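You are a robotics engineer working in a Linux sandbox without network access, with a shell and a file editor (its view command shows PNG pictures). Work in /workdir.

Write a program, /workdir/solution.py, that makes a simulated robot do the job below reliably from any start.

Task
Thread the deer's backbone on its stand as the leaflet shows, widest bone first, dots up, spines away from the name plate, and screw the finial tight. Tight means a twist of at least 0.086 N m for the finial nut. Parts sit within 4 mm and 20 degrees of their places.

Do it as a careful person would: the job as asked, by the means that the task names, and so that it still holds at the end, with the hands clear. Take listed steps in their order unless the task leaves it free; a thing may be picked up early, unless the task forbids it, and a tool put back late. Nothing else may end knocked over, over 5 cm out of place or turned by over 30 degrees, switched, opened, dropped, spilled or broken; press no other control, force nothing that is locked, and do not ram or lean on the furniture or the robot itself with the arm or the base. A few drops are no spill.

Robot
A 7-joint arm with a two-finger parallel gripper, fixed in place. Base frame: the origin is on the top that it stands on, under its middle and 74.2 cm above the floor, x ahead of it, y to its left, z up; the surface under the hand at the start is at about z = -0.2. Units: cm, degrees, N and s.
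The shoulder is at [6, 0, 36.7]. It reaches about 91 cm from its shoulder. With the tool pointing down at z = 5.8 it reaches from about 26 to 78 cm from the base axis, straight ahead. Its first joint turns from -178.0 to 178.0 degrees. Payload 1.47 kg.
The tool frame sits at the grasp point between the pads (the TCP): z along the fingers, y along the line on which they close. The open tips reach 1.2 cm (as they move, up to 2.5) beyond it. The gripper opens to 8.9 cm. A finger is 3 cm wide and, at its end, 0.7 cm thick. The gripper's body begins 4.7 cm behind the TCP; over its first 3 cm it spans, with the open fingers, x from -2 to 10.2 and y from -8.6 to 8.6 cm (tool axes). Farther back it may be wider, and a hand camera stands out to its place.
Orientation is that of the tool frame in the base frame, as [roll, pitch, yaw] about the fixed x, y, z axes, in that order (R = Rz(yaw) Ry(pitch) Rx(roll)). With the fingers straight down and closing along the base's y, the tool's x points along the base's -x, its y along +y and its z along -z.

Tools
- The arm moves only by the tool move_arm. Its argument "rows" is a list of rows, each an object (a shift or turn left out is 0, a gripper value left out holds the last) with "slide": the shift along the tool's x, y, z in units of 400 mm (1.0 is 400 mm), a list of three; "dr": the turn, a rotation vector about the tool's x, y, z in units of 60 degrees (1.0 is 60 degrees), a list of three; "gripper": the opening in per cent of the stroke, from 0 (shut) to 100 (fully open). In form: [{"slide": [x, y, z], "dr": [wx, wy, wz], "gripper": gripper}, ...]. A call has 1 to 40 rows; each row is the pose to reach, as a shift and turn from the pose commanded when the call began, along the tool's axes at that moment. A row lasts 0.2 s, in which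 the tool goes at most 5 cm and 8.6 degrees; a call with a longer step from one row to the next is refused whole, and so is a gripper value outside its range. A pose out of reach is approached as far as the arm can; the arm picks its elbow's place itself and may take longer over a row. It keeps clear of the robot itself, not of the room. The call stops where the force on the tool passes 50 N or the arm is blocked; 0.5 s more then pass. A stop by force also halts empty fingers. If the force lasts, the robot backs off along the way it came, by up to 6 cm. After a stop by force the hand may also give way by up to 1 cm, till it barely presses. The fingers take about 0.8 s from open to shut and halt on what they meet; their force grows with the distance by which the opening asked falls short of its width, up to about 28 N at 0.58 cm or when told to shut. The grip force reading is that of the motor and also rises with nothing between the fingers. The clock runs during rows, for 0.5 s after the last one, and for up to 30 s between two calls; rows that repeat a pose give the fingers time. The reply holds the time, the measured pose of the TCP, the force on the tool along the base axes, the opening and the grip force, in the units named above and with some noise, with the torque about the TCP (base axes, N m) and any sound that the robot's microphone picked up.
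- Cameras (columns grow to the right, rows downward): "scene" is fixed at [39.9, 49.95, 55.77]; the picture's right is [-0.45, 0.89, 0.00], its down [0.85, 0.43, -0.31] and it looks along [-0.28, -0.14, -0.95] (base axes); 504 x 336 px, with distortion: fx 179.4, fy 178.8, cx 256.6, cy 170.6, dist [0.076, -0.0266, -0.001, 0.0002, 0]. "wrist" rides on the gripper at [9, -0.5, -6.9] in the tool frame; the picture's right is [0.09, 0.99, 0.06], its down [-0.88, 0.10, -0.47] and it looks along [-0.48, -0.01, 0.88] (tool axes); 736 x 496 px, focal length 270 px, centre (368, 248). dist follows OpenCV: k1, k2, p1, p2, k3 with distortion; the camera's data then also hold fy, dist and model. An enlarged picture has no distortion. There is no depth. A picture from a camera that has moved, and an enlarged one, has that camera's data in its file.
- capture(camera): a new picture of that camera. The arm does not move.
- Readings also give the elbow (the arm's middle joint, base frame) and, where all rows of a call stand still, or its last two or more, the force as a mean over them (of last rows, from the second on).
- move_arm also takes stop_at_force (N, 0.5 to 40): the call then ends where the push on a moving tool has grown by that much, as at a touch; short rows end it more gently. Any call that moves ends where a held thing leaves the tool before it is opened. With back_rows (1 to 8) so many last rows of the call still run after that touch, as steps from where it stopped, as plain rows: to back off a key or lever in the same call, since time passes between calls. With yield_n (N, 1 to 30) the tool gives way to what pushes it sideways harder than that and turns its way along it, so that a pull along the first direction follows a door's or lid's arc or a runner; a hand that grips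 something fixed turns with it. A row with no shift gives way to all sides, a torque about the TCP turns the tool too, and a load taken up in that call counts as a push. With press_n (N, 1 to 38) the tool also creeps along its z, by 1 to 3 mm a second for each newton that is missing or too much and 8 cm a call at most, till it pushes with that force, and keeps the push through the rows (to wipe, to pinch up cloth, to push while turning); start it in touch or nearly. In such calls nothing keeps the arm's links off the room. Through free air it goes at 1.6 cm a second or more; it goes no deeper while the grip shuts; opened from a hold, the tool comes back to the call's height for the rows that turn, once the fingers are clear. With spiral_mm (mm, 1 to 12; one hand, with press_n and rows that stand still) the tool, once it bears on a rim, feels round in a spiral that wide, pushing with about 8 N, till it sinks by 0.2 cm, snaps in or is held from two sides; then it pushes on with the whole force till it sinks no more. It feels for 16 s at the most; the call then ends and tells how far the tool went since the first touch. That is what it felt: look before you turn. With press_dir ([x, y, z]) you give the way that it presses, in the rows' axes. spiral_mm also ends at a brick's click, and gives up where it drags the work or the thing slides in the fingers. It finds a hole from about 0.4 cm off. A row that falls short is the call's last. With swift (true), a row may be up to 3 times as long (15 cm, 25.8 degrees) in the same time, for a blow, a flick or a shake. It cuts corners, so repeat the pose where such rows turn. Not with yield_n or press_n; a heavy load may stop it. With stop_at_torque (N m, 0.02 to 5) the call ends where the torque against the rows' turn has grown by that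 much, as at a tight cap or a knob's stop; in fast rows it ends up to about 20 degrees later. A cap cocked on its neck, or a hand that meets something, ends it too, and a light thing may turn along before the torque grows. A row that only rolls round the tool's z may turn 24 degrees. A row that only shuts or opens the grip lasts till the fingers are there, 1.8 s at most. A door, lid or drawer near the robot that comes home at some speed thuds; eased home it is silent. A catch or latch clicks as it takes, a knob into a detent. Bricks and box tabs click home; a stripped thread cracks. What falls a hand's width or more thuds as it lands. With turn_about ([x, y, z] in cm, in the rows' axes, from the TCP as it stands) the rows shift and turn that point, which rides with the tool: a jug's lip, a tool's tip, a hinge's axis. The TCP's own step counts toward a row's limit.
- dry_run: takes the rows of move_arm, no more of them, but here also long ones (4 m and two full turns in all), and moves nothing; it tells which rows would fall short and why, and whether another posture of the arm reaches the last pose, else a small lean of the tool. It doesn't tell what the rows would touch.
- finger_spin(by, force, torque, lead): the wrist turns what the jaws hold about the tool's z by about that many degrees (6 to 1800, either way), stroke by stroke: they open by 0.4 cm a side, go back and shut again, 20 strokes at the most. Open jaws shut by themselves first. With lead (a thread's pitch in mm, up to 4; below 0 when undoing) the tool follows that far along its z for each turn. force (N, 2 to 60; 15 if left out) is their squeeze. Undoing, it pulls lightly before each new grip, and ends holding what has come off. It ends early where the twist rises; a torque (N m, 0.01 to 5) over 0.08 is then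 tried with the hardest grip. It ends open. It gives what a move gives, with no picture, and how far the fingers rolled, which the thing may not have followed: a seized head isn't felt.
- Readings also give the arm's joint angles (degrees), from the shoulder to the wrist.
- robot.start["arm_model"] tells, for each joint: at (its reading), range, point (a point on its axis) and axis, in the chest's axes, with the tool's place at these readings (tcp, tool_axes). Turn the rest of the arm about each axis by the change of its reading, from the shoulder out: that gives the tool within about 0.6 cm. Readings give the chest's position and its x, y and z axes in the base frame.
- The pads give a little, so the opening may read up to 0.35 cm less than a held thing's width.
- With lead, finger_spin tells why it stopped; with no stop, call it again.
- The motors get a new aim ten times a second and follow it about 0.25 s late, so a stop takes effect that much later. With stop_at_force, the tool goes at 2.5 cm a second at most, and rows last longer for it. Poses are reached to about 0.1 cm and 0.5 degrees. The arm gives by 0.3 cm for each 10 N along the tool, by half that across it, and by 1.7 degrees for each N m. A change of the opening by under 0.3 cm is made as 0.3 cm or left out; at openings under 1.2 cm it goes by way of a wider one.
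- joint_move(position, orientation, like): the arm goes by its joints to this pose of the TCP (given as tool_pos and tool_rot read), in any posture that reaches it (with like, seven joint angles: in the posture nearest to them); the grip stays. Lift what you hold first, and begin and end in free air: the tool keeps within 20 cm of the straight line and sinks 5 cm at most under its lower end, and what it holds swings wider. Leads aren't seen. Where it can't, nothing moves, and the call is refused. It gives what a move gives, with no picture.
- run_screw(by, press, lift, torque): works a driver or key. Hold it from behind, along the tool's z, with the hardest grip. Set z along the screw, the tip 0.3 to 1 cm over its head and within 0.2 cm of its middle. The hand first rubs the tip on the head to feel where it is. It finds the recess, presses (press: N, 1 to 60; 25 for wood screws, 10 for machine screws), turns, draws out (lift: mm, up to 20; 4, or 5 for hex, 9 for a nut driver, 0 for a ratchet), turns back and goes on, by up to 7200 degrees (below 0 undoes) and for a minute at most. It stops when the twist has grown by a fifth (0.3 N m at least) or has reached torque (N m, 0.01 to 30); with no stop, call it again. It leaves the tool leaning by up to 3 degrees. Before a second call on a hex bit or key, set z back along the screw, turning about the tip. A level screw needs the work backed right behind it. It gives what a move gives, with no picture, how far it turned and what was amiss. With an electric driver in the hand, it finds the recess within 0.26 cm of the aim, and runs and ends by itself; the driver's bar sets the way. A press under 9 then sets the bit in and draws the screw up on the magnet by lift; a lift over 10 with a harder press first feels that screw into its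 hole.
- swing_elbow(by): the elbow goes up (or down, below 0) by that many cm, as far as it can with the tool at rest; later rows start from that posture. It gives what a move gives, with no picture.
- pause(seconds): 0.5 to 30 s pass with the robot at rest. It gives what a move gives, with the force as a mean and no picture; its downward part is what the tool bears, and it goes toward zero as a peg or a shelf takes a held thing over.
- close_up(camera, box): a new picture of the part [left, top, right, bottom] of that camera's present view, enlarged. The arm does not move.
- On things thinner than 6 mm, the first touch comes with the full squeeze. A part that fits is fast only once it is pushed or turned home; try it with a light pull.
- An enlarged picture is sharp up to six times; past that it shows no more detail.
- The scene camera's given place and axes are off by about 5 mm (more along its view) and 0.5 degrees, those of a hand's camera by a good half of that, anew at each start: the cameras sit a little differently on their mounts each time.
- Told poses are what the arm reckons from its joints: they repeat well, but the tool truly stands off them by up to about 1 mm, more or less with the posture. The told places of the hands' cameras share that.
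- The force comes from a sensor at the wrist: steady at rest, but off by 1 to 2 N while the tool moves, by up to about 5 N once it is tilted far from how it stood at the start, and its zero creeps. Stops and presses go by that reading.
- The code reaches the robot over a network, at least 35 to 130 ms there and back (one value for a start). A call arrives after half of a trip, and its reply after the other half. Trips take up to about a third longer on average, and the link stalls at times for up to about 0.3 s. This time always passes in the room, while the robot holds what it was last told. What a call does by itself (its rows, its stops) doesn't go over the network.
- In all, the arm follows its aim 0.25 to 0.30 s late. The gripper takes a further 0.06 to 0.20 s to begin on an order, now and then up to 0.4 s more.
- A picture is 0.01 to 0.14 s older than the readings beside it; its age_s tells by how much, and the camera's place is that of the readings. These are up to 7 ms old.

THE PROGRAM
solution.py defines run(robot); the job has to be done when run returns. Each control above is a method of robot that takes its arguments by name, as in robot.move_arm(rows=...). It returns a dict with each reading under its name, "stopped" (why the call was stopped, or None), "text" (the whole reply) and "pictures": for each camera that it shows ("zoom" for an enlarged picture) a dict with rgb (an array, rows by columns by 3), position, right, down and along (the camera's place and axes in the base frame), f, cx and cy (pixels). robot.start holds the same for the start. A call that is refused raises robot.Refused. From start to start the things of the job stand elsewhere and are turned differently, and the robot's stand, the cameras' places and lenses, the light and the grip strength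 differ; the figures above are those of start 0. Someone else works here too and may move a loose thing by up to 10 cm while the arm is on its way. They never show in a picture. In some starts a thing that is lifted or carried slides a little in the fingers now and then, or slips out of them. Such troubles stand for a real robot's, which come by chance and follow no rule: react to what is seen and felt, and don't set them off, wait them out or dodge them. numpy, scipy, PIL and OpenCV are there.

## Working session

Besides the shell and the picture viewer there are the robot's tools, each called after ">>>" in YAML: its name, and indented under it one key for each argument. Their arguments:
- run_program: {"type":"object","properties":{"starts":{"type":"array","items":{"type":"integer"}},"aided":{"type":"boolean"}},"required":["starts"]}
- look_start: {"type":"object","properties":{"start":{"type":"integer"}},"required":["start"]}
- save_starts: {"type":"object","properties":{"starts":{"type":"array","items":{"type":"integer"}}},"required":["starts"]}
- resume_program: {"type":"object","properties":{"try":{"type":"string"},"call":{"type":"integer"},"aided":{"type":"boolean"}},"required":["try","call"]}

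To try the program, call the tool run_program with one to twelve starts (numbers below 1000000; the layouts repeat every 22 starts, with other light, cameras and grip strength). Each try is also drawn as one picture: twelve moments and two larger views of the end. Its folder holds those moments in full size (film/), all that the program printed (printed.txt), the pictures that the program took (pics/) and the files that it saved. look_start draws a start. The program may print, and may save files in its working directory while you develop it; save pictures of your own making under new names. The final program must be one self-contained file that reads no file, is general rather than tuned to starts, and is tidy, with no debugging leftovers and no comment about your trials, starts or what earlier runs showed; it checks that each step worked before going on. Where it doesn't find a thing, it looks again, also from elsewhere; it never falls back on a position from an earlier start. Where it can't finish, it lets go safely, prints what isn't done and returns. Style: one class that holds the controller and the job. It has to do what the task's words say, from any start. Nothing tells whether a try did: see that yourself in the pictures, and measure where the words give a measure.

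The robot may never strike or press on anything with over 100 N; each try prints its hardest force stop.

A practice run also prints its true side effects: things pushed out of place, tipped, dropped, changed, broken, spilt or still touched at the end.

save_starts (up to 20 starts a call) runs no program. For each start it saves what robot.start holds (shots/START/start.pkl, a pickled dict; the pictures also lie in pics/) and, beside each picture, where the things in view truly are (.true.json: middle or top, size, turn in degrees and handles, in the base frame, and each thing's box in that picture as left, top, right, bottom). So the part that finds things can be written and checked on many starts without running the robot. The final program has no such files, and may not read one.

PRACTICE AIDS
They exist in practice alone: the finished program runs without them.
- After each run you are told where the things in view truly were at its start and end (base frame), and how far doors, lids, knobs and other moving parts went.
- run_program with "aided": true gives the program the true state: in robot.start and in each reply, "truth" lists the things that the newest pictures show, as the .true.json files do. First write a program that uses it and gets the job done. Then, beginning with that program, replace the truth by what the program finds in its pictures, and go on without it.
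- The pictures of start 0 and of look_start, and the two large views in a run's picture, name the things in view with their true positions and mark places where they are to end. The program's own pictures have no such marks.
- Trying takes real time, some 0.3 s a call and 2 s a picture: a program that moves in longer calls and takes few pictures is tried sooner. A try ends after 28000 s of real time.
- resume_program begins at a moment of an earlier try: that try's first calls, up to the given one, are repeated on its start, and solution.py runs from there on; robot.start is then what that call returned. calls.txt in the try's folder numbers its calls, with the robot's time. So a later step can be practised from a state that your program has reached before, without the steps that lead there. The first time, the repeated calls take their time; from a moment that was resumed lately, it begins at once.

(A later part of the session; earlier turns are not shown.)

```bash
cd /workdir && ls && ls runs | tail -20 && cat sm.sh tr.sh build.sh && wc core.py dev.py
```

```text
build.sh
c1.py
core.py
dev.py
draw.py
ed.py
exp.py
exp_head.py
f1.py
f2.py
fit0.py
g1.py
keep
layouts.pkl
m.py
m2.py
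offline.py
ortho.py
pics
runs
shots
sm.sh
solution.py
start0
t1.py
t2.py
t3.py
t4.py
t5.py
t6.py
tile.py
tr.sh
v
vl.py
xlib.py
015_start14
016_start14
017_start14
018_start14
019_start14
020_start18
021_start0
021_start1
021_start2
021_start3
021_start4
021_start5
022_start10
022_start11
022_start12
022_start4
022_start6
022_start7
022_start8
022_start9
#!/bin/bash
# sm.sh RUNNO : the unusual events of each try
for d in /workdir/runs/$1*; do echo "## $(basename $d)"; awk '/^=== STEP/{s=$3} /STOP|heard|REFUSED|held False|^< (line_up|lead_bone|lead_disc|is_seated|pick|locate_rod|survey|tighten|start_finial) False|^> set_down|^> survey|^> shake/{l=$0; sub(/; the commanded.*/,"",l); sub(/\{.position.*\}/,"",l); sub(/the force on the tool changed.*/,"force",l); sub(/\[.mean force[^\]]*\]./,"",l); sub(/ \([0-9.]*s\)/,"",l); gsub(/ +/," ",l); print s": "substr(l,1,200)}' $d/trace.txt | uniq -c | sed 's/^ *1 //' | head -${N:-25}; done
#!/bin/bash
# tr.sh run[_startN] step [laststep] : condensed trace
r=$(ls -d /workdir/runs/$1 /workdir/runs/$1_* 2>/dev/null | head -1); e=${3:-$2}
sed -n "/=== STEP $2 /,/=== STEP $((e+1)) /p" $r/trace.txt | grep -v -e "^  match" -e "refine stand" -e "reachable" | sed -e "s/\['mean force[^']*'\]*//" -e "s/'stop_at_force'/sf/" -e "s/move_arm/mv/" -e "s/; the commanded pose.*//" -e 's/ tilt 0.0//' | cut -c1-${W:-170}
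#!/bin/bash
# build.sh [run step]
cd /workdir; cat core.py dev.py > solution.py
[ -n "$1" ] && echo "RESUME=('$1',$2)" >> solution.py && grep "=== STEP $2 " runs/$1/trace.txt
python3 -c "import solution"
 1294  8044 68542 core.py
   80   367  5353 dev.py
 1374  8411 73895 total
```

```bash
cd /workdir && sed -n 1,480p core.py
```

```text
"""Threads the deer's backbone on its stand and screws the finial tight.

Units are cm, degrees and N. A pose is a 4 x 4 matrix. A part's frame has its origin in the middle
of its underside and z along its hole. A bone's y points along its spine, the stand's y away from
its name plate. The shapes below are nominal: the kit's scale is measured at each start.

An outline has a row for each point on an edge: position, tangent, and 1 if the picture is known to
be brighter on the tangent's left, -1 if darker, else 0.
"""
from contextlib import suppress
from functools import lru_cache
from itertools import islice, product
from types import SimpleNamespace as Record

import cv2
import numpy as np
from numpy.linalg import inv, norm
from scipy.optimize import least_squares
from scipy.spatial.transform import Rotation

BONES = 6
HEIGHT = {"bone": 1.9, "disc": 0.5, "nut": 2.2, "stand": 2.0}
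RADIUS = {"bone": 5.6, "disc": 1.5, "nut": 1.25, "stand": 8.2}
GIRTH = {"bone": 1.7, "nut": 1.21}
FALLEN = {"bone": [[(-25, 2), (25, 2)], [(90, 1.7)]],
          "disc": [[(20, 1.3)], [(40, 1.5)], [(60, 1.7)]],
          "nut": [[(90, 1.2)], [(35, 1.3)], [(125, 1.2)]]}
PEG_SEAT = 1.7
FELT_SQUEEZE = 0.07
COLLAR_TOP, ROD_SHOULDER, ROD_TIP = 3.0, 16.7, 18.0
THREAD_LEAD_MM = 0.7
TWIST_NM = 0.15

STROKE = 8.88
FINGER_TIP = 2.5
FINGER_HALF_WIDTH = 1.5
SHOULDER = np.array([6.0, 0.0])
PEDESTAL = (-14, -13.2, 6.5), (13.2, 21.6, 10)
LEANS = (0, 10, 18, 26, 34, 42)

CELL = 0.25
GROUND = np.stack(np.meshgrid(np.arange(-30, 110, CELL), np.arange(-95, 95, CELL)), axis=-1)
X, Y, Z, ROLL, PITCH, YAW = range(6)


# ---------------------------------------------------------------- geometry

def frame(at=(0, 0, 0), turn=(0, 0, 0)):
    """The pose with this origin and rotation vector."""
    pose = np.eye(4)
    pose[:3, :3] = cv2.Rodrigues(np.radians(np.asarray(turn, float)))[0]
    pose[:3, 3] = at
    return pose


def hand_frame(at, heading, lean=0):
    """Fingers down and camera side toward the heading; a lean swings the fingers that way."""
    return frame(at, (0, 0, heading)) @ frame(turn=(0, -lean, 0)) @ frame(turn=(180, 0, 0))


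def corner_frame(at, heading, lean, behind):
    """The hand frame that has the fingers' lowest corners so far behind this point."""
    corner = np.subtract(at, (*behind * toward(heading), 0))
    return hand_frame(corner, heading, lean) @ frame((FINGER_HALF_WIDTH, 0, -FINGER_TIP))


def finger_span(lean, rise):
    """From where to where a leaning finger reaches ahead of its lowest corner, so far above that."""
    cos, sin = toward(lean + 1e-6)
    return -rise * sin / cos, np.minimum(rise * cos / sin, (2 * FINGER_HALF_WIDTH - rise * sin) / cos)


def raised(pose, by):
    return frame((0, 0, by)) @ pose


def apply(pose, points):
    return np.asarray(points) @ pose[:3, :3].T + pose[:3, 3]


def turn_of(pose):
    return Rotation.from_matrix(pose[:3, :3]).as_rotvec(degrees=True)


def heading_of(vector):
    return np.degrees(np.arctan2(vector[1], vector[0]))


def toward(heading):
    return np.array([np.cos(np.radians(heading)), np.sin(np.radians(heading))])


def tilt_of(pose):
    return np.degrees(np.arccos(np.clip(pose[2, 2], -1, 1)))


def apart(a, b):
    """The level distance between two poses."""
    return norm(a[:2, 3] - b[:2, 3])


def box_distance(points, low, high):
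    beyond = np.maximum(np.subtract(low, points), np.subtract(points, high))
    return norm(np.maximum(beyond, 0), axis=-1) + np.minimum(beyond.max(axis=-1), 0)


def hidden_by_box(eye, points, low, high, margin):
    rays = points - eye + 1e-9
    a, b = (np.minimum(low, high) - margin - eye) / rays, (np.maximum(low, high) + margin - eye) / rays
    enter, leave = np.minimum(a, b).max(axis=1), np.maximum(a, b).min(axis=1)
    return (enter < leave) & (enter < 1) & (leave > 0)


def pillar_distance(points, at, radius, top):
    beyond = np.c_[norm(points[:, :2] - at, axis=1) - radius, points[:, 2] - top]
    return norm(np.maximum(beyond, 0), axis=1) + np.minimum(beyond.max(axis=1), 0)


# ---------------------------------------------------------------- shapes of the kit

def circle(centre, radius, count, sign=0):
    angle = (np.arange(count) + 0.5) * 2 * np.pi / count
    cos, sin, zero = np.cos(angle), np.sin(angle), np.zeros(count)
    return np.c_[centre + radius * np.c_[cos, sin, zero], -sin, cos, zero, zero + sign]


def path(corners, spacing, sign=0):
    corners = np.asarray(corners, float)
    legs = np.diff(corners, axis=0)
    ends = np.r_[0, np.cumsum(norm(legs, axis=1))]
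    along = np.arange(spacing / 2, ends[-1], spacing)
    leg = np.searchsorted(ends, along) - 1
    tangent = legs[leg] / norm(legs[leg], axis=1)[:, None]
    return np.c_[corners[leg] + tangent * (along - ends[leg])[:, None], tangent, 0 * along + sign]


def rectangle(x, y, z):
    return np.array([(x, -y, z), (x, y, z), (-x, y, z), (-x, -y, z), (x, -y, z)])


def lathe(profile, at=(0, 0), count=48):
    """Points on a turned shape with these (radius, height) steps."""
    return np.vstack([circle((*at, z), radius, count)[:, :3] for radius, z in profile])


def silhouette(points, eye, spacing, sign=0):
    """The outline of a convex shape as seen from the eye."""
    rays = points - eye
    along = rays.mean(axis=0) / norm(rays.mean(axis=0))
    right = np.cross(along, np.eye(3)[np.argmin(abs(along))])
    flat = np.c_[rays @ right, rays @ np.cross(right, along)] / (rays @ along)[:, None]
    hull = cv2.convexHull(np.float32(1000 * flat), returnPoints=False).ravel()
    return path(points[np.r_[hull, hull[0]]], spacing, sign)


def facing(rim, eye):
    """The part of a rim round the z axis that is turned to the eye."""
    return rim[rim[:, :2] @ eye[:2] > (rim[:, :2] ** 2).sum(axis=1)]


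def wing(rank, side, z):
    widest = np.array([(1.62, -.57), (3.32, -.9), (5.31, -1.77), (5.53, -1.1), (3.9, .18), (1.57, .74)])
    narrowest = np.array([(1.63, -.6), (2.15, -1.05), (2.86, -1.6), (3.06, -1.05), (2.5, -.1), (1.58, .62)])
    corners = widest + (narrowest - widest) * rank / (BONES - 1)
    return np.c_[corners * (side, 1), np.full(len(corners), z)][::side]


def spine_end(rank):
    return 4.63 - 0.14 * rank


def spine(rank, z):
    return [(0.2, 2.8, z), (0.2, spine_end(rank), z), (-0.2, spine_end(rank), z), (-0.2, 2.8, z)]


BONE_FLIP = frame((0, 0, 1.9), (0, 180, 0))
BONE_DOTS = np.vstack([circle((side * 2.26, -0.1, 1.267), 0.48, 14) for side in (1, -1)])
BONE_FACE = np.vstack([circle((0, 0, 1.9), 1.654, 48, 1), path(rectangle(0.394, 0.247, 1.817), 0.13, -1),
                       *(circle((side * 1.061, 2.215, 1.642), 0.37, 10, 1) for side in (1, -1))])
BOARD_SIDES = np.vstack([path([(-6, side, 0.75 - PEG_SEAT), (6, side, 0.75 - PEG_SEAT)], 0.2) for side in (2.5, -2.5)])
DISC_SOLID = lathe([(1.5, 0), (1.5, 0.25), (1.5, 0.5)])
NUT_SOLID = lathe([(0.8, 0), (1.225, 0.32), (1.225, 0.65), (1.225, 1.0), (1.245, 1.33), (0.88, 1.85), (0.36, 2.12), (0.01, 2.19)])
BASE_SOLID = np.vstack([lathe([(0.25, 0.2), (0.25, 1.75), (0.18, 1.93), (0.01, 2.0)], corner[:2], 12)
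                        for corner in rectangle(6.25, 4.75, 0)[:4]])
ROD_SOLID = np.vstack([rectangle(0.345, 0.195, z)[:4] for z in (COLLAR_TOP, ROD_SHOULDER)])
STUD_SOLID = lathe([(0.2, ROD_SHOULDER), (0.2, ROD_TIP - 0.17), (0.1, ROD_TIP)])


@lru_cache(None)
def bone_limbs(rank):
    return np.vstack([path(corners, 0.3, 1) for corners in (wing(rank, 1, 1.1), wing(rank, -1, 1.1), spine(rank, 1.45))])


@lru_cache(None)
def solid_of(kind, rank):
    """Points on a part's surface."""
    if kind != "bone":
        return DISC_SOLID if kind == "disc" else NUT_SOLID
    levels = np.linspace(0.3, 1.6, 7)
    body = lathe([(1.65, 0), (1.65, 0.15), (1.65, 0.3), (1.4, 0.95), (1.65, 1.6), (1.65, 1.75), (1.65, 1.9)])
    posts = [lathe([(0.37, z) for z in levels], (side * 1.06, 2.2), 12) for side in (1, -1)]
    edges = [spine(rank, z) for z in levels] + [wing(rank, side, z) for side in (1, -1) for z in (0.75, 1, 1.2)]
    edges += [[(1.2, 1.2, z), (1.2, 2.3, z), (0, 2.95, z), (-1.2, 2.3, z), (-1.2, 1.2, z)] for z in (0.75, 1.2)]
    return np.vstack([body, *posts, *(path(corners, 0.15)[:, :3] for corners in edges)])


def outline_of(part, eye, sharp):
    """A thing's edges as seen from the eye; with sharp, those alone that serve for exact measuring."""
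    if part.kind == "bone":
        edges = np.vstack([BONE_FACE] + [BONE_DOTS] * int(eye[2] > 0) + [bone_limbs(part.rank)] * (not sharp))
        side = frame() if eye[2] > 0 else BONE_FLIP
        return np.c_[apply(side, edges[:, :3]), edges[:, 3:6] @ side[:3, :3].T, edges[:, 6]]
    if part.kind == "disc":
        return np.vstack([silhouette(DISC_SOLID, eye, 0.2), facing(circle((0, 0, 0.5), 1.5, 48), eye),
                          circle((0, 0, 0.5), 0.48, 16)])
    if part.kind == "board":
        return BOARD_SIDES
    if part.kind == "nut":
        return np.vstack([silhouette(NUT_SOLID, eye, 0.12), facing(circle((0, 0, 1.33), 1.245, 64), eye)])
    if part.kind == "stand":
        base = silhouette(BASE_SOLID, eye, 0.4)
        return base if part.load else np.vstack([base, circle((0, 0, 2.73), 1.98, 40, 1)])
    stud, rod = silhouette(STUD_SOLID, eye, 0.06), silhouette(ROD_SOLID, eye, 0.12)
    bare = max(COLLAR_TOP + part.load + 0.1, ROD_SHOULDER - 2.5)
    return np.vstack([stud[stud[:, 2] > ROD_SHOULDER + 0.05], rod[rod[:, 2] > bare], circle((0, 0, ROD_TIP), 0.1, 8)])


# ---------------------------------------------------------------- picture helpers

def sample(image, pixels):
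    pixels = np.float32(pixels)
    return cv2.remap(image, pixels[..., 0], pixels[..., 1], cv2.INTER_LINEAR, borderMode=cv2.BORDER_REPLICATE)


def edge_maps(image, bins):
    """For each direction, how clearly the picture gets darker that way; then the same for any change."""
    logs = np.log(cv2.GaussianBlur(image, (0, 0), 0.7) + 12)
    across, down = (cv2.Sobel(logs, cv2.CV_32F, *order) / 8 for order in ((1, 0), (0, 1)))
    total = np.sqrt((across ** 2 + down ** 2).sum(axis=2)) + 1e-6
    signed, unsigned = [], []
    for index in range(bins):
        cos, sin = np.float32(toward(index * 360 / bins))
        slope = cos * across + sin * down
        size = norm(slope, axis=2)
        unsigned.append(size / (size + 0.04) * (size / total) ** 6)
        signed.append(unsigned[-1] * (slope.sum(axis=2) < 0))
    return np.array([(each + cv2.dilate(each, np.ones((3, 3)))) / 2 for each in signed + unsigned])


def ring_mean(mask, inner, outer):
    """For each ground cell, the mean of the mask between two distances from it."""
    steps = np.arange(-round(outer / CELL), round(outer / CELL) + 1) * CELL
    distance = np.hypot(*np.meshgrid(steps, steps))
    kernel = np.float32((distance >= inner) & (distance <= outer))
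    return cv2.filter2D(np.float32(mask), -1, kernel / kernel.sum())


def peaks(score, least, spacing, most):
    """The ground places of the highest separate scores."""
    score, found = score.copy(), []
    while len(found) < most and score.max() > least:
        row, column = np.unravel_index(score.argmax(), score.shape)
        found.append(GROUND[row, column])
        cv2.circle(score, (int(column), int(row)), int(spacing / CELL), 0, -1)
    return found


class BackboneJob:
    """The arm's controller and the job. A step that cannot be done raises RuntimeError."""

    def __init__(self, robot):
        self.robot = robot
        start = robot.start
        self.read(start)
        self.aim = self.tool
        chest = frame(start["chest position"])
        chest[:3, :3] = np.transpose(start["chest axes"])
        model = start["arm_model"]
        tool = frame(model["tcp"])
        tool[:3, :3] = np.transpose(model["tool_axes"])
        self.arm = Record(angles=np.array(model["at"]), limits=np.array(model["range"]), tool=chest @ tool,
                          points=apply(chest, model["point"]), axes=np.array(model["axis"]) @ chest[:3, :3].T)
        self.told_mount = inv(self.tool) @ self.camera_pose(robot.capture(camera="wrist")["pictures"]["wrist"])
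        self.mount = self.told_mount
        self.table = -0.5
        self.scale = 1.0
        self.calibrated = False
        self.mat = np.zeros(GROUND.shape[:2], bool)
        self.bare = np.zeros(GROUND.shape[:2], bool)
        self.paper = np.zeros(GROUND.shape[:2], bool)
        self.leaflet = None
        self.stand = None
        self.stand_heights = []
        self.loose = []
        self.pegs = []
        self.held = None

    # ------------------------------------------------------------ kinematics and room

    def forward(self, angles):
        """The tool's pose, and a point on each joint's axis and its direction."""
        pose, points, axes = np.eye(4), [], []
        for point, axis, change in zip(self.arm.points, self.arm.axes, angles - self.arm.angles):
            points.append(apply(pose, point))
            axes.append(pose[:3, :3] @ axis)
            joint = frame(turn=axis * change)
            joint[:3, 3] = point - joint[:3, :3] @ point
            pose = pose @ joint
        return pose @ self.arm.tool, np.array(points), np.array(axes)

    def posture(self, goal):
        """Joint angles for a tool pose, with the elbow out to a side if the wrist would reach its limit, or None."""
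        out = heading_of(apply(goal, (0, 0, -25))[:2] - SHOULDER)
        for swivel in (0, 60, -60):
            like = np.array([out + swivel, 20, -swivel, 110, 0, 50, 0])
            rest = inv(self.forward(like)[0]) @ goal
            like[6] = heading_of((rest[0, 0] + rest[1, 1], rest[1, 0] - rest[0, 1]))
            angles = self.posture_like(goal, like)
            if angles is not None or not swivel and abs(like[6]) < 150:
                break
        return angles

    def posture_like(self, goal, like):
        """Joint angles for a tool pose that are near these, with the elbow up and away from the limits, or None."""
        low, high = (self.arm.limits + (5, -5)).T
        low[3] = 27
        angles = np.clip(like, low, high)
        ease = np.array([1, 1, 0.15, 1, 1, 1, 1])
        for _ in range(35):
            pose, points, axes = self.forward(angles)
            error = np.r_[(goal - pose)[:3, 3] / 30, np.radians(turn_of(goal @ inv(pose)))]
            if abs(error).max() < 5e-4:
                return angles if abs(axes[3, 2]) < 0.55 and abs(angles[0]) < 135 else None
            jacobian = np.vstack([np.cross(axes, pose[:3, 3] - points).T / 30, axes.T])
            weights = ease
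            for _ in range(2):
                weighted = jacobian * weights
                step = weights * (weighted.T @ np.linalg.solve(weighted @ weighted.T + 1e-4 * np.eye(6), error))
                weights = ease * ~((angles <= low) & (step < 0) | (angles >= high) & (step > 0))
            angles = np.clip(angles + np.degrees(step) * min(1, 0.35 / abs(step).max()), low, high)
        return None

    def spheres(self, angles, opening):
        """Centres and radii of spheres round the forearm, the hand and what it holds."""
        tool, joints, _ = self.forward(angles)
        hand = [(-3.8, 0, -9.8, 2.8), (5.5, 0, -10.5, 1), (0, 0, -16, 4.8), (0, 0, -21, 4.3), (0, 0, -26, 4.6),
                (*apply(self.mount, (0, 0, -1.2)), 2.2)]
        for side in (1, -1):
            pad = side * (opening / 2 + 0.35)
            hand += [(1.2, pad, 2.2, 0.35), (-1.2, pad, 2.2, 0.35), (0, pad + side * 0.2, 0, 1.6),
                     (0, side * (3.7 + 0.37 * opening), -4, 1.7), (0, side * 2.6, -7, 3.1), (0, side * 1.4, -11.5, 3.7)]
        hand = np.array(hand)
        if self.held:
            surface = solid_of(self.held.kind, self.held.rank)[::12] * self.scale
            hand = np.vstack([hand, np.c_[apply(self.held.in_hand, surface), np.full(len(surface), 0.3)]])
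        forearm = joints[5] + np.outer((0, 0.25, 0.5), joints[3] - joints[5])
        return np.vstack([apply(tool, hand[:, :3]), forearm]), np.r_[hand[:, 3], 6, 6, 6.5]

    def clearance(self, angles, opening, target=None):
        """The gap between the hand and all that is known in the room, bar the target."""
        centres, radii = self.spheres(angles, opening)
        gaps = [np.where(radii > 1.65, centres[:, 2] - self.table, np.inf),
                box_distance(centres, *PEDESTAL),
                pillar_distance(centres, SHOULDER, 5.5, 42), pillar_distance(centres, (-11, 17), 4, 200)]
        if self.leaflet is not None:
            local = apply(inv(self.leaflet), centres)
            gaps.append(np.maximum(box_distance(local, (-24, 0, -9), (24, 21, 29)), local @ (0, -0.91, 0.41)))
        if self.stand and self.stand is not target:
            local = apply(inv(self.stand.pose), centres) / self.scale
            top = COLLAR_TOP + self.stand.load
            for x, front, back, z in ((6.5, -5, 5, 2), (5.5, -1.8, 0.8, min(top, 9.5)), (4, -1.8, 0.8, top),
                                      (1.7, -2, 2.7, top), (0.3, 0, 4.7, top)):
                gaps.append(self.scale * box_distance(local, (-x, front, -9), (x, back, z)))
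            gaps.append(self.scale * pillar_distance(local, (0, 0), 0.8, ROD_TIP))
        for peg in self.pegs:
            gaps.append(pillar_distance(centres, peg, 0.3, self.table + 1.5))
        for part in self.loose:
            if part is not target and norm(centres - part.pose[:3, 3], axis=1).min() < 16:
                surface = apply(part.pose, solid_of(part.kind, part.rank)[::5] * self.scale)
                gaps.append(norm(centres[:, None] - surface, axis=2).min(axis=1) + 0.7)
        return (np.min(gaps, axis=0) - radii).min()

    # ------------------------------------------------------------ moving

    def read(self, reply):
        self.tool = frame(reply["tool_pos"])
        self.tool[:3, :3] = Rotation.from_euler("xyz", reply["tool_rot"], degrees=True).as_matrix()
        self.angles = np.array(reply["joint angles"])
        self.opening = reply["grip_width"]
        self.force = np.array(reply["contact_force"])
        return reply

    def glide(self, goal, step=2.5, **stops):
        """Goes straight to the goal by so many cm a row; tells whether it got there."""
        change = inv(self.aim) @ goal
        shift, turn = change[:3, 3], turn_of(change)
        count = int(min(38, max(norm(shift) / step, norm(turn) / 8))) + 1
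        return self.follow([self.aim @ frame(shift * share, turn * share) for share in np.arange(1, count + 1) / count], **stops)

    def follow(self, poses, **stops):
        changes = [inv(self.aim) @ pose for pose in poses + poses[-1:]]
        rows = [{"slide": (change[:3, 3] / 40).tolist(), "dr": (turn_of(change) / 60).tolist()} for change in changes]
        return self.arrive(self.robot.move_arm(rows=rows, **stops), poses[-1])

    def arrive(self, reply, goal):
        """Keeps track of the commanded pose, round which the measured one scatters; tells whether the goal was reached."""
        stopped = self.read(reply)["stopped"]
        miss = inv(goal) @ self.tool
        share = 1 if stopped or norm(miss[:3, 3]) > 0.3 or norm(turn_of(miss)) > 1 else 0.2
        self.aim = goal @ frame(share * miss[:3, 3], share * turn_of(miss))
        return not stopped and norm(miss[:3, 3]) < 0.6 and norm(turn_of(miss)) < 3

    def grip(self, opening):
        row = {"gripper": float(np.clip(100 * opening / STROKE, 0, 100))}
        self.read(self.robot.move_arm(rows=[row, row]))

    def route_clearance(self, route):
        gaps = []
        for start, end in zip([self.angles] + route, route):
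            count = 3 + int(max(abs(end - start)[:4].max() / 3, abs(end - start).max() / 10))
            gaps += [self.clearance(angles, self.opening) for angles in np.linspace(start, end, count)[1:]]
        return min(gaps)

    def waypoint(self, pose, like, height):
        """A posture above the pose, at an easy distance from the shoulder."""
        out = pose[:2, 3] - SHOULDER
        above = pose.copy()
        above[:3, 3] = *(SHOULDER + out / norm(out) * np.clip(norm(out), 33, 62)), max(height, pose[2, 3])
        upright = hand_frame(above[:3, 3], heading_of(np.cross((0, 0, 1), pose[:3, 1])))
        found = self.posture_like(above, like)
        return self.posture_like(upright, like) if found is None else found

    def travel(self, goal, angles=None):
        """Goes to the goal by the joints, over whatever is in the way; tells whether it got there."""
        angles = self.posture(goal) if angles is None else angles
        if angles is None:
            return False
        wanted = min(3.0, 0.8 * min(self.clearance(end, self.opening) for end in (self.angles, angles)))
        routes = [[angles]]
        for height in (14, 26, 37):
            leave, arrive = self.waypoint(self.tool, self.angles, height), self.waypoint(goal, angles, height)
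            routes += [via + [angles] for via in ([leave], [arrive], [leave, arrive])
                       if all(each is not None for each in via)]
        for least, route in product((wanted, wanted / 2, min(0.5, wanted - 0.5)), routes):
            if self.route_clearance(route) >= least:
                with suppress(self.robot.Refused):
                    return all(self.swing(each) for each in route)
        return False

    def swing(self, angles, splits=3):
        """Turns the joints evenly to these angles, in parts that keep the tool near a straight line.

        Close to the robot's body a joint move may be refused; a nearly straight way is then gone by rows."""
        pose, halfway = self.forward(angles)[0], (self.angles + angles) / 2
        middle = self.forward(halfway)[0][:3, 3]
        bow = norm(middle - (pose + self.tool)[:3, 3] / 2)
        if splits and (bow > 14 or middle[2] < min(pose[2, 3], self.tool[2, 3]) - 3):
            return self.swing(halfway, splits - 1) and self.swing(angles, splits - 1)
        orientation = Rotation.from_matrix(pose[:3, :3]).as_euler("xyz", degrees=True)
        try:
            reply = self.robot.joint_move(position=pose[:3, 3].tolist(), orientation=orientation.tolist(),
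                                          like=angles.tolist())
        except self.robot.Refused:
            if bow > 5 or norm(turn_of(inv(self.tool) @ pose)) > 45:
                raise
            return self.glide(pose, stop_at_force=10)
        return self.arrive(reply, pose)

    def visit(self, goal, gap=2.5):
        """Travels to a pose for looking, if it is within reach and well clear of everything."""
        angles = self.posture(goal)
        return angles is not None and self.clearance(angles, self.opening) > gap and self.travel(goal, angles)

    # ------------------------------------------------------------ pictures

    @staticmethod
    def camera_pose(picture):
        pose = frame(picture["position"])
        pose[:3, :3] = np.column_stack([picture["right"], picture["down"], picture["along"]])
        return pose
```

```bash
cd /workdir && sed -n 480,900p core.py
```

```text
        return pose

    def view_of(self, picture):
        return Record(image=np.float32(picture["rgb"]), tool=self.camera_pose(picture) @ inv(self.told_mount),
                      f=picture["f"], centre=np.array([picture["cx"], picture["cy"]]) - 0.5, opening=self.opening)

    def wide_view(self):
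        self.lens = self.view_of(self.robot.capture(camera="wrist")["pictures"]["wrist"])
        return self.lens

    def close_view(self, point, radius):
        """An enlarged picture of what lies within the radius of the point, or None if that is out of view."""
        local = apply(inv(self.tool @ self.mount), point)
        size = np.array(self.lens.image.shape[1::-1])
        middle = self.lens.centre + self.lens.f * local[:2] / local[2]
        if local[2] < 2 or (middle < 0).any() or (middle > size).any():
            return None
        half = size * np.clip(self.lens.f * radius * norm(local) / local[2] ** 2 / size[1], 1 / 12, 0.49)
        middle = np.clip(middle, half, size - half)
        reply = self.robot.close_up(camera="wrist", box=np.r_[middle - half, middle + half].tolist())
        return self.view_of(reply["pictures"]["zoom"])

    def eye(self, view):
        return (view.tool @ self.mount)[:3, 3]

    def project(self, view, points):
        local = apply(inv(view.tool @ self.mount), points)
        return view.centre + view.f * local[..., :2] / np.maximum(local[..., 2:], 0.1)

    def pixels_per_cm(self, view, point):
        return view.f / apply(inv(view.tool @ self.mount), point)[2]

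    def unproject(self, view, pixel, height):
        ray = (view.tool @ self.mount)[:3, :3] @ np.r_[(pixel - view.centre) / view.f, 1]
        return self.eye(view) + ray * (height - self.eye(view)[2]) / ray[2]

    def visible(self, view, points, margin=0.1):
        """Which points are in the picture and behind neither the gripper nor the robot's pedestal."""
        pixels = self.project(view, points)
        shown = ((pixels > 2) & (pixels < np.array(view.image.shape[1::-1]) - 3)).all(axis=-1)
        local = apply(inv(view.tool), points[shown])
        pad = view.opening / 2
        tip = np.sqrt(5.5 ** 2 - (pad - 0.9) ** 2) - 3
        boxes = np.array([((-1.5, pad, -2), (1.5, pad + 0.7, tip)), ((-1.5, pad, -3), (1.5, pad + 1.5, tip - 1.2)),
                          ((-1.6, min(pad, 1.5), -6), (1.6, pad + 4.5, tip - 3.8)), ((-2.6, 0, -15), (2.6, 5.5, -4.4))])
        hidden = hidden_by_box(self.eye(view), points[shown], *PEDESTAL, 0.3)
        for box, mirror in product(boxes, ((1, 1, 1), (1, -1, 1))):
            hidden |= hidden_by_box(self.mount[:3, 3], local, *box * mirror, margin)
        shown[shown] = ~hidden
        return shown

    # ------------------------------------------------------------ fitting shapes to pictures

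    def trace(self, view, part, pose, sharp):
        """A thing's visible outline at this pose: its rows, their pixels and their normals in the picture."""
        outline = outline_of(part, apply(inv(pose), self.eye(view)) / self.scale, sharp)
        outline = outline[self.visible(view, apply(pose, outline[:, :3] * self.scale))]
        pixels = self.project(view, apply(pose, outline[:, :3] * self.scale))
        ahead = self.project(view, apply(pose, (outline[:, :3] + 0.01 * outline[:, 3:6]) * self.scale)) - pixels
        return outline, pixels, ahead[:, ::-1] * (-1, 1) / (norm(ahead, axis=1)[:, None] + 1e-9)

    def match(self, view, guesses, anchor, reach, density):
        """Slides each (thing, pose) level within the reach of the anchor point; gives the best score, thing and pose."""
        bins = 16
        shrink = min(1.0, density / self.pixels_per_cm(view, anchor))
        span = int(reach * self.pixels_per_cm(view, anchor) * shrink) + 1
        small = cv2.resize(view.image, None, fx=shrink, fy=shrink, interpolation=cv2.INTER_AREA)
        maps = np.pad(edge_maps(small, bins), ((0, 0), (span, span + 1), (span, span + 1)))
        windows = np.lib.stride_tricks.sliding_window_view(maps, (2 * span + 1,) * 2, axis=(1, 2))
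        best = (0, *guesses[0])
        for part, pose in guesses:
            outline, pixels, normals = self.trace(view, part, pose, False)
            if len(outline) < 20:
                continue
            direction = np.round((heading_of(normals.T) + 180 * (outline[:, 6] < 0)) * bins / 360).astype(int) % bins
            column, row = np.round((pixels + 0.5) * shrink - 0.5).astype(int).T
            scores = windows[direction + bins * (outline[:, 6] == 0), row, column].sum(axis=0) / (len(outline) + 5)
            if scores.max() > best[0]:
                shift = (np.array(np.unravel_index(scores.argmax(), scores.shape))[::-1] - span) / shrink
                found = self.unproject(view, self.project(view, anchor) + shift, anchor[2])
                best = (scores.max(), part, frame(found - anchor) @ pose)
        return best

    def find_edges(self, view, part, pose, reach):
        """For the points of a thing's outline, the clearest edge in the picture within the reach."""
        outline, pixels, normals = self.trace(view, part, pose, True)
        if not len(outline):
            return Record(view=view, points=outline[:, :3], pixels=pixels, normals=normals, sought=0)
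        density = self.pixels_per_cm(view, apply(pose, outline[:, :3].mean(axis=0) * self.scale))
        steps = np.linspace(-1, 1, 25) * max(3, reach * density)
        smooth = cv2.GaussianBlur((view.image / 255) ** 2.2, (0, 0), max(0.8, steps[-1] / 14))
        light = sample(smooth, pixels[:, None] + steps[:, None] * normals[:, None])
        slope = np.gradient(light, axis=1)
        size = norm(slope, axis=2) * (slope.sum(axis=2) * outline[:, 6:] <= 0)
        before, here, after = size[:, :-2], size[:, 1:-1], size[:, 2:]
        merit = here * (here >= before) * (here >= after) * np.exp(-0.7 * (steps[1:-1] / steps[-1]) ** 2)
        merit /= (light[:, 1:-1].mean(axis=2) + 0.001) ** 0.77
        best = np.arange(len(merit)), merit.argmax(axis=1)
        between = (after - before)[best] / np.maximum(2 * (2 * here - before - after)[best], 1e-9)
        pixels = pixels + normals * (steps[1:-1][best[1]] + np.clip(between, -0.5, 0.5) * steps[13])[:, None]
        clear = merit[best] > 0.011
        return Record(view=view, points=outline[clear, :3], pixels=pixels[clear], normals=normals[clear] / density,
                      sought=len(outline))

    def misfit(self, edges, pose):
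        """How many cm each found edge lies off the outline at this pose."""
        return np.concatenate([((self.project(each.view, apply(pose, each.points * self.scale)) - each.pixels)
                                * each.normals).sum(axis=1) for each in edges])

    def refine(self, views, part, pose, free, reaches=(0.25, 0.15, 0.08)):
        """Fits the free coordinates of a pose to the pictures; also gives the share of the outline that is met."""
        def moved(values):
            change = np.zeros(6)
            change[list(free)] = values
            return pose @ frame(change[:3], 20 * change[3:])

        for reach in reaches:
            edges = [self.find_edges(view, part, pose, reach) for view in views]
            pose = moved(least_squares(lambda values: np.r_[self.misfit(edges, moved(values)), 0.02 * values],
                                       np.zeros(len(free)), loss="cauchy", f_scale=reach / 5, max_nfev=25).x)
        edges = [self.find_edges(view, part, pose, 1.5 * reaches[-1]) for view in views]
        met = (abs(self.misfit(edges, pose)) < reaches[-1] / 2.5).sum()
        return pose, met / max(30, sum(each.sought for each in edges))

    # ------------------------------------------------------------ finding things

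    def top_of(self, part):
        return apply(part.pose, (0, 0, HEIGHT[part.kind] * self.scale))

    def middle_of(self, part):
        return apply(part.pose, (0, 0, HEIGHT[part.kind] * self.scale / 2))

    def resting(self, kind, roll):
        """A part's pose on a level surface when it is rolled about its x by 0, 90 or 180 degrees."""
        rise = GIRTH[kind] if roll == 90 else HEIGHT[kind] * roll / 180
        return frame((0, 0, rise * self.scale), (roll, 0, 0))

    def guesses(self, view, kind, point, lies):
        """Things of this kind in the direction of the point: every turn of each (roll, height of the middle)."""
        found = []
        for roll, height in lies:
            middle = self.unproject(view, self.project(view, point), self.table + height * self.scale)
            yaws = {"bone": range(0, 360, 8), "stand": range(0, 180, 4)}.get(kind, range(0, 360, 15 if roll else 360))
            for rank, yaw in product((0, 2, 4, 5) if kind == "bone" else (0,), yaws):
                pose = frame(middle, (0, 0, yaw)) @ frame(turn=(roll, 0, 0)) @ frame((0, 0, -HEIGHT[kind] * self.scale / 2))
                if kind == "nut" or apply(inv(pose), self.eye(view))[2] > 0.3 * norm(self.eye(view) - middle):
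                    found.append((Record(kind=kind, rank=rank, load=self.stand.load if self.stand else 0), pose))
        return found

    def inspect(self, kind, point, reach=1.8):
        """Looks closely for a thing of this kind with its middle in the direction of the point; gives it, or None."""
        view = self.close_view(point, RADIUS[kind] + reach + 0.2)
        if view is None:
            return None
        upright = [(0, foot + HEIGHT[kind] / 2) for foot in ((PEG_SEAT, 0) if kind == "disc" else (0,))]
        turning = (YAW,) * (kind in ("bone", "stand"))
        tries = [(upright, (X, Y, Z) + turning)]
        if self.calibrated and kind != "stand":
            tries += [(lies, (X, Y, Z, ROLL, PITCH) + turning) for lies in (upright, *FALLEN[kind])]
        best = None
        for lies, free in tries:
            guesses = self.guesses(view, kind, point, lies)
            if guesses and not (best and best.quality > 0.78):
                _, part, pose = self.match(view, guesses, point, reach, {"bone": 7, "stand": 4}.get(kind, 12))
                reaches = (0.6, 0.4, 0.25) if kind == "stand" else (0.25, 0.25, 0.15, 0.08)
                part.pose, part.quality = self.refine([view], part, pose, free, reaches)
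                part.view = view
                if part.quality > (best.quality + 0.05 if best else 0.6) and self.describe(part):
                    best = part
        return best

    def describe(self, part):
        """Works out how a fitted thing lies and what it rests on; tells whether that is plausible."""
        view, kind = part.view, part.kind
        foot = part.pose[2, 3] if kind == "stand" else apply(part.pose, solid_of(kind, part.rank) * self.scale)[:, 2].min()
        part.on_peg = kind == "disc" and tilt_of(part.pose) < 8 and foot > self.table + 1.2
        part.excess = foot - self.table - PEG_SEAT * self.scale * part.on_peg
        doubt = (0.02 if self.calibrated and kind != "stand" else 0.14) * (self.eye(view)[2] - self.table)
        if abs(part.excess) > doubt and not (self.calibrated and 0 < part.excess < 4):
            return False
        if kind == "bone":
            widths = [(Record(kind=kind, rank=rank), part.pose) for rank in range(BONES)]
            part.rank = self.match(view, widths, self.top_of(part), 0.05, 10)[1].rank
            if not self.shows_dots(view, part.pose):
                part.pose = part.pose @ frame((0, 0, HEIGHT[kind] * self.scale), (0, 180, 0))
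        elif part.on_peg:
            turns = [(Record(kind="board"), part.pose @ frame(turn=(0, 0, yaw))) for yaw in range(0, 180, 2)]
            part.pose[:3, :3] = self.match(view, turns, self.top_of(part), 0.3, 12)[2][:3, :3]
        elif tilt_of(part.pose) > 5:
            part.pose = part.pose @ frame(turn=(0, 0, heading_of(part.pose[2, :2]) - (90 if kind == "nut" else 22.5)))
        part.roll = 0 if kind == "disc" else 90 * round(tilt_of(part.pose) / 90)
        if abs(part.excess) <= doubt:
            top = max(self.top_of(part), part.pose[:3, 3], key=lambda point: point[2])
            part.pose = frame(self.unproject(view, self.project(view, top), top[2] - part.excess) - top) @ part.pose
        return True

    def shows_dots(self, view, pose):
        """Whether a bone's wings are coloured on the face that is taken for its top; hidden wings are trusted."""
        wings = np.array([(2.1, -0.25, 1.27), (-2.1, -0.25, 1.27)])
        sight = apply(inv(pose), self.eye(view)) / self.scale - wings
        points = apply(pose, np.array([wings, [(1, 0, 1.9), (-1, 0, 1.9)]]) * self.scale)
        shown = self.visible(view, points).all(axis=0) & (norm((wings + sight * 0.63 / sight[:, 2:])[:, :2], axis=1) > 1.8)
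        wing, face = np.log(sample(cv2.GaussianBlur(view.image, (0, 0), 1.5), self.project(view, points)) + 6)
        return not shown.any() or np.ptp(wing - face, axis=1)[shown].max() > 0.3

    def spot(self):
        """Maps the table from where the camera is; gives (kind, point) for all that looks like a thing of the kit."""
        view = self.wide_view()
        logs = np.log(cv2.GaussianBlur(view.image, (0, 0), 0.8) + 4)
        red, yellow, light = logs[..., 0] - logs[..., 1], logs[..., 0] - logs[..., 2], logs.mean(axis=2)
        lit = light > np.percentile(light, 25)
        plain = lit & (red < np.percentile(red[lit], 5) + 0.08)
        golden = yellow > 0.68
        mat = (red < np.median(red[plain]) + 0.14) & (yellow < np.median(yellow[plain]) + 0.4)
        near = cv2.GaussianBlur(np.float32(mat), (0, 0), 20) + 1e-3
        level = (cv2.GaussianBlur(light * mat, (0, 0), 20) + 1e-3 * np.median(light[plain])) / near
        pale = ~mat & ~golden & (light > level - 0.05)
        printed = cv2.blur(np.float32(abs(light - cv2.medianBlur(light, 5)) > 0.03), (25, 25)) > 0.04
        masks = np.float32(np.dstack([mat, golden, pale, pale & printed]))

        def on_ground(height):
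            points = np.dstack([GROUND, np.full(GROUND.shape[:2], height)])
            shown = self.visible(view, points, 0.5)
            return shown, *np.moveaxis(sample(masks, self.project(view, points)) * shown[..., None], 2, 0)

        shown, mat, _, _, paper = on_ground(self.table)
        self.mat |= cv2.morphologyEx(np.uint8(mat > 0.5), cv2.MORPH_OPEN, np.ones((7, 7))) > 0
        self.paper |= paper > 0.5
        below = shown & (norm(GROUND - self.eye(view)[:2], axis=2) < 1.2 * self.eye(view)[2])
        self.bare[below] = mat[below] > 0.5
        self.find_leaflet()
        height = self.table + 1.8
        shown, mat, golden, pale, _ = on_ground(height)
        dark = shown - mat - golden - pale

        def amid_mat(inner, outer, share):
            return np.minimum(1, ring_mean(mat, inner, outer) / share)

        scores = {"bone": ring_mean(pale, 0, 1.3) * (1 - ring_mean(pale, 3.5, 5)) * amid_mat(3.5, 6, 0.4),
                  "stand": ring_mean(shown - mat, 0, 4.5) * amid_mat(8.5, 11, 0.55) * (1 - ring_mean(golden, 3, 5)),
                  "disc": ring_mean(dark, 0.7, 1.3) * (1 - ring_mean(dark, 2.2, 3)) * amid_mat(3, 6, 0.25),
                  "nut": ring_mean(golden, 0, 0.9) * (1 - 2 * ring_mean(golden, 2.2, 3.5)) * amid_mat(2.2, 3.5, 0.5)}
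        most = {"bone": BONES + 2, "stand": 2, "disc": BONES + 2, "nut": 3}
        return [(kind, np.r_[place, height]) for kind, score in scores.items()
                for place in peaks(np.float32(score), 0.6 if kind == "stand" else 0.4, max(3, RADIUS[kind]), most[kind])]

    def find_leaflet(self):
        """Finds the middle of the leaflet's lower edge: print behind it, bare mat before it and beside it."""
        mat, paper = (np.float32(mask[::4, ::4]) for mask in (self.mat, self.paper & ~self.mat))
        offsets = np.stack(np.meshgrid(np.arange(-30, 31), np.arange(-30, 31)), axis=-1) * 4 * CELL
        best = 1.1
        for yaw in range(0, 360, 3):
            along, behind = abs(offsets @ toward(yaw)), offsets @ toward(yaw + 90)
            sheet, before, beside = (np.float32(zone) / zone.sum() for zone in (
                (along < 20) & (behind > 0) & (behind < 8), (along < 20) & (behind < 0) & (behind > -3),
                (along > 22) & (along < 27) & (behind > 0) & (behind < 6)))
            score = cv2.filter2D(paper, -1, sheet) + cv2.filter2D(mat, -1, 0.7 * before + 0.5 * beside - sheet)
            if score.max() > best:
                best = score.max()
                place = GROUND[::4, ::4][np.unravel_index(score.argmax(), score.shape)]
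                self.leaflet = frame((*place, self.table), (0, 0, yaw))

    def take_stock(self):
        """Adds the things that can be seen from here and are not yet known."""
        for kind, point in self.spot():
            known = self.loose + [self.stand] * bool(self.stand)
            if any(norm(each.pose[:2, 3] - point[:2]) < 2.6 for each in known) or kind == "stand" and self.stand:
                continue
            if norm(point[:2] - self.eye(self.lens)[:2]) > 1.1 * self.eye(self.lens)[2]:
                continue
            if self.calibrated and self.leaflet is not None:
                across, behind, _ = apply(inv(self.leaflet), point)
                if behind > 1 and abs(across) < 22 + behind / 2:
                    continue
            part = self.inspect(kind, point)
            if part is None or any(apart(each.pose, part.pose) < 2 for each in known):
                continue
            if kind == "bone" and not self.calibrated:
                drop = self.eye(part.view)[2] - self.top_of(part)[2]
                self.scale *= drop / (drop - part.excess)
            if kind == "stand":
                self.stand = part
            else:
                self.loose.append(part)

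    def survey(self, satisfied, near):
        """Looks down from one place over the table after another till satisfied; tells whether it is."""
        posts = [(SHOULDER + reach * toward(heading), heading + swivel, lean)
                 for heading in range(-105, 106, 15)
                 for reach, swivel, lean in ((33, 70, 20), (33, -70, 20), (42, 0, 20), (56, 0, 30))]
        wanted = 1 / (1 + (norm(GROUND[::8, ::8] - near, axis=2) / 40) ** 2)
        wanted *= norm(GROUND[::8, ::8] - SHOULDER, axis=2) < 90
        for _ in range(14):
            if satisfied():
                break
            table = cv2.convexHull(np.float32(GROUND[self.mat]))
            inside = np.array([[cv2.pointPolygonTest(table, tuple(place), True) > -4 for place in row]
                               for row in GROUND[::8, ::8]])

            def covered(post):
                offsets = GROUND[::8, ::8] - post[0]
                return (norm(offsets, axis=2) < 40) & (abs(offsets @ toward(post[1]) - post[2] + 15) < 24)

            posts.sort(key=lambda post: -(wanted * inside)[covered(post)].sum())
            for index, (place, heading, lean) in enumerate(posts):
                if cv2.pointPolygonTest(table, tuple(place), True) > 14 and self.visit(hand_frame((*place, 35), heading, lean)):
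                    wanted[covered(posts.pop(index))] *= 0.15
                    self.take_stock()
                    break
        return satisfied()

    def parts(self, kind, rank=0):
        return [part for part in self.loose if (part.kind, part.rank) == (kind, rank)]

    def all_found(self):
        return bool(self.stand and self.parts("nut") and len(self.parts("disc")) >= BONES - 1
                    and all(self.parts("bone", rank) for rank in range(BONES)))

    def looking_pose(self, point, heading, lean, distance, off_axis=20):
        """A tool pose from which the camera sees the point so many degrees off the fingers' direction."""
        sight = self.mount[:3, 3] + distance * np.array([-toward(off_axis)[1], 0, toward(off_axis)[0]])
        return hand_frame(point, heading, lean) @ frame(-sight)

    def calibrate(self):
        """Finds the camera's true mount, the kit's scale and the table's height from views round a bone."""
        def awkwardness(part):
            return abs(norm(part.pose[:2, 3] - SHOULDER) - 45) + 2 * max(0, 20 - apart(part.pose, self.stand.pose))

        for bone in sorted((part for part in self.loose if part.kind == "bone"), key=awkwardness):
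            out = heading_of(bone.pose[:2, 3] - SHOULDER)
            sightings = []
            for swivel, lean, distance, off_axis in ((0, 25, 30, 25), (130, 0, 17, 30), (70, 25, 16, 5), (10, -10, 17, 25),
                                                     (-20, 30, 16, 30), (-75, 0, 24, 10), (-130, 15, 16, 30)):
                if self.visit(self.looking_pose(self.top_of(bone), out + swivel, lean, distance, off_axis)):
                    self.read(self.robot.pause(seconds=0.5))
                    sightings.append(self.inspect("bone", self.middle_of(bone)))
            sightings = [each for each in sightings if each]
            if len(sightings) >= 5 and self.adjust(sightings):
                return
        raise RuntimeError("the hand camera could not be calibrated")

    def adjust(self, sightings):
        """Fits mount, scale and one bone pose to all sightings of a bone; keeps them if they agree."""
        before = self.mount, self.scale
        bone = sightings[-1]

        def adopt(values):
            self.mount = self.told_mount @ frame(values[:3], values[3:6])
            self.scale = before[1] * (1 + values[6] / 10)
            return bone.pose @ frame(values[7:10], (0, 0, values[10]))

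        def misfit(values):
            return np.r_[self.misfit(edges, adopt(values)), 0.01 * values]

        edges = [self.find_edges(each.view, each, each.pose, 0.15) for each in sightings]
        values = least_squares(misfit, np.zeros(11), loss="soft_l1", f_scale=0.05).x
        for reach in (0.12, 0.06):
            pose = adopt(values)
            edges = [self.find_edges(each.view, each, pose, reach) for each in sightings]
            values = least_squares(misfit, values, loss="cauchy", f_scale=reach / 4).x
        pose = adopt(values)
        if any((abs(self.misfit([each], pose)) < 0.04).sum() < 0.6 * each.sought for each in edges):
            self.mount, self.scale = before
            return False
        rise = pose[2, 3] - self.resting("bone", bone.roll)[2, 3] - self.table
        self.table, self.calibrated = self.table + rise, True
        for part in self.loose + [self.stand]:
            pose = self.match(part.view, [(part, raised(part.pose, rise))], self.top_of(part), 1.5, 8)[2]
            part.pose = self.refine([part.view], part, pose, (X, Y))[0]
        self.pegs = [part.pose[:2, 3] for part in self.loose if part.on_peg]
        return True

    # ------------------------------------------------------------ the stand

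    def on_rod(self, height):
        """The pose of a part whose underside is on the rod at this nominal height."""
        return raised(self.stand.pose, height * self.scale)

    def sees_name_plate(self):
        """Whether the side that is taken for the stand's front bears the brass plate."""
        def face(columns):
            return apply(self.stand.pose, np.array([[(x, -5, z) for x in columns] for z in (0.6, 0.8, 1.2, 1.4)]) * self.scale)

        seen = self.inspect("stand", self.middle_of(self.stand)) or self.inspect("stand", self.middle_of(self.stand), 11)
        if seen is None:
            return False
        self.adopt_stand(seen.pose)
        logs = np.log(cv2.GaussianBlur(seen.view.image, (0, 0), 1) + 6)
        plate, rim = (np.median(sample(logs[..., 0] - logs[..., 2], self.project(seen.view, face(columns))))
                      for columns in (np.linspace(-3.8, 3.8, 30), (-5.8, -5.4, -5, 5, 5.4, 5.8)))
        return plate - rim > 0.25

    def adopt_stand(self, pose):
        """Takes over a pose of the stand's symmetric base, keeping its front where it was."""
        flipped = pose[:3, 1] @ self.stand.pose[:3, 1] < 0
        self.stand.pose = pose @ frame(turn=(0, 0, 180 * flipped))

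    def find_front(self):
        """Turns the stand's frame so that its y points away from the name plate."""
        if self.stand.pose[:2, 1] @ (self.stand.pose[:2, 3] - SHOULDER) < 0:
            self.stand.pose = self.stand.pose @ frame(turn=(0, 0, 180))
        for (swivel, lean, distance), _ in product(((0, 0, 37), (40, -10, 40), (-40, -10, 40), (0, 5, 48)), range(2)):
            heading = heading_of(-self.stand.pose[:2, 1]) + swivel
            if self.visit(self.looking_pose(self.top_of(self.stand), heading, lean, distance, 32)) and self.sees_name_plate():
                return
            self.stand.pose = self.stand.pose @ frame(turn=(0, 0, 180))
        raise RuntimeError("the name plate was not found")

    def rod_view_pose(self, side, ahead=5.0):
        """A tool pose over the stand from which the rod's tip shows beside whatever is held."""
        above = self.on_rod(ROD_TIP)[:3, 3] + (0, 0, 7.5)
        return hand_frame(above, heading_of(-self.stand.pose[:2, 1])) @ frame((-ahead, side, 0))

    def check_stand(self):
        """Goes over the stand and measures its base, wherever it has been moved to; tells whether it could."""
        for side in (4.5, -4.5, 4.5):
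            if self.travel(self.rod_view_pose(side)):
                before, middle = self.stand.pose, self.middle_of(self.stand)
                seen = self.inspect("stand", middle) or self.inspect("stand", middle, 11)
                if seen:
                    self.adopt_stand(raised(seen.pose, (before - seen.pose)[2, 3]))
```

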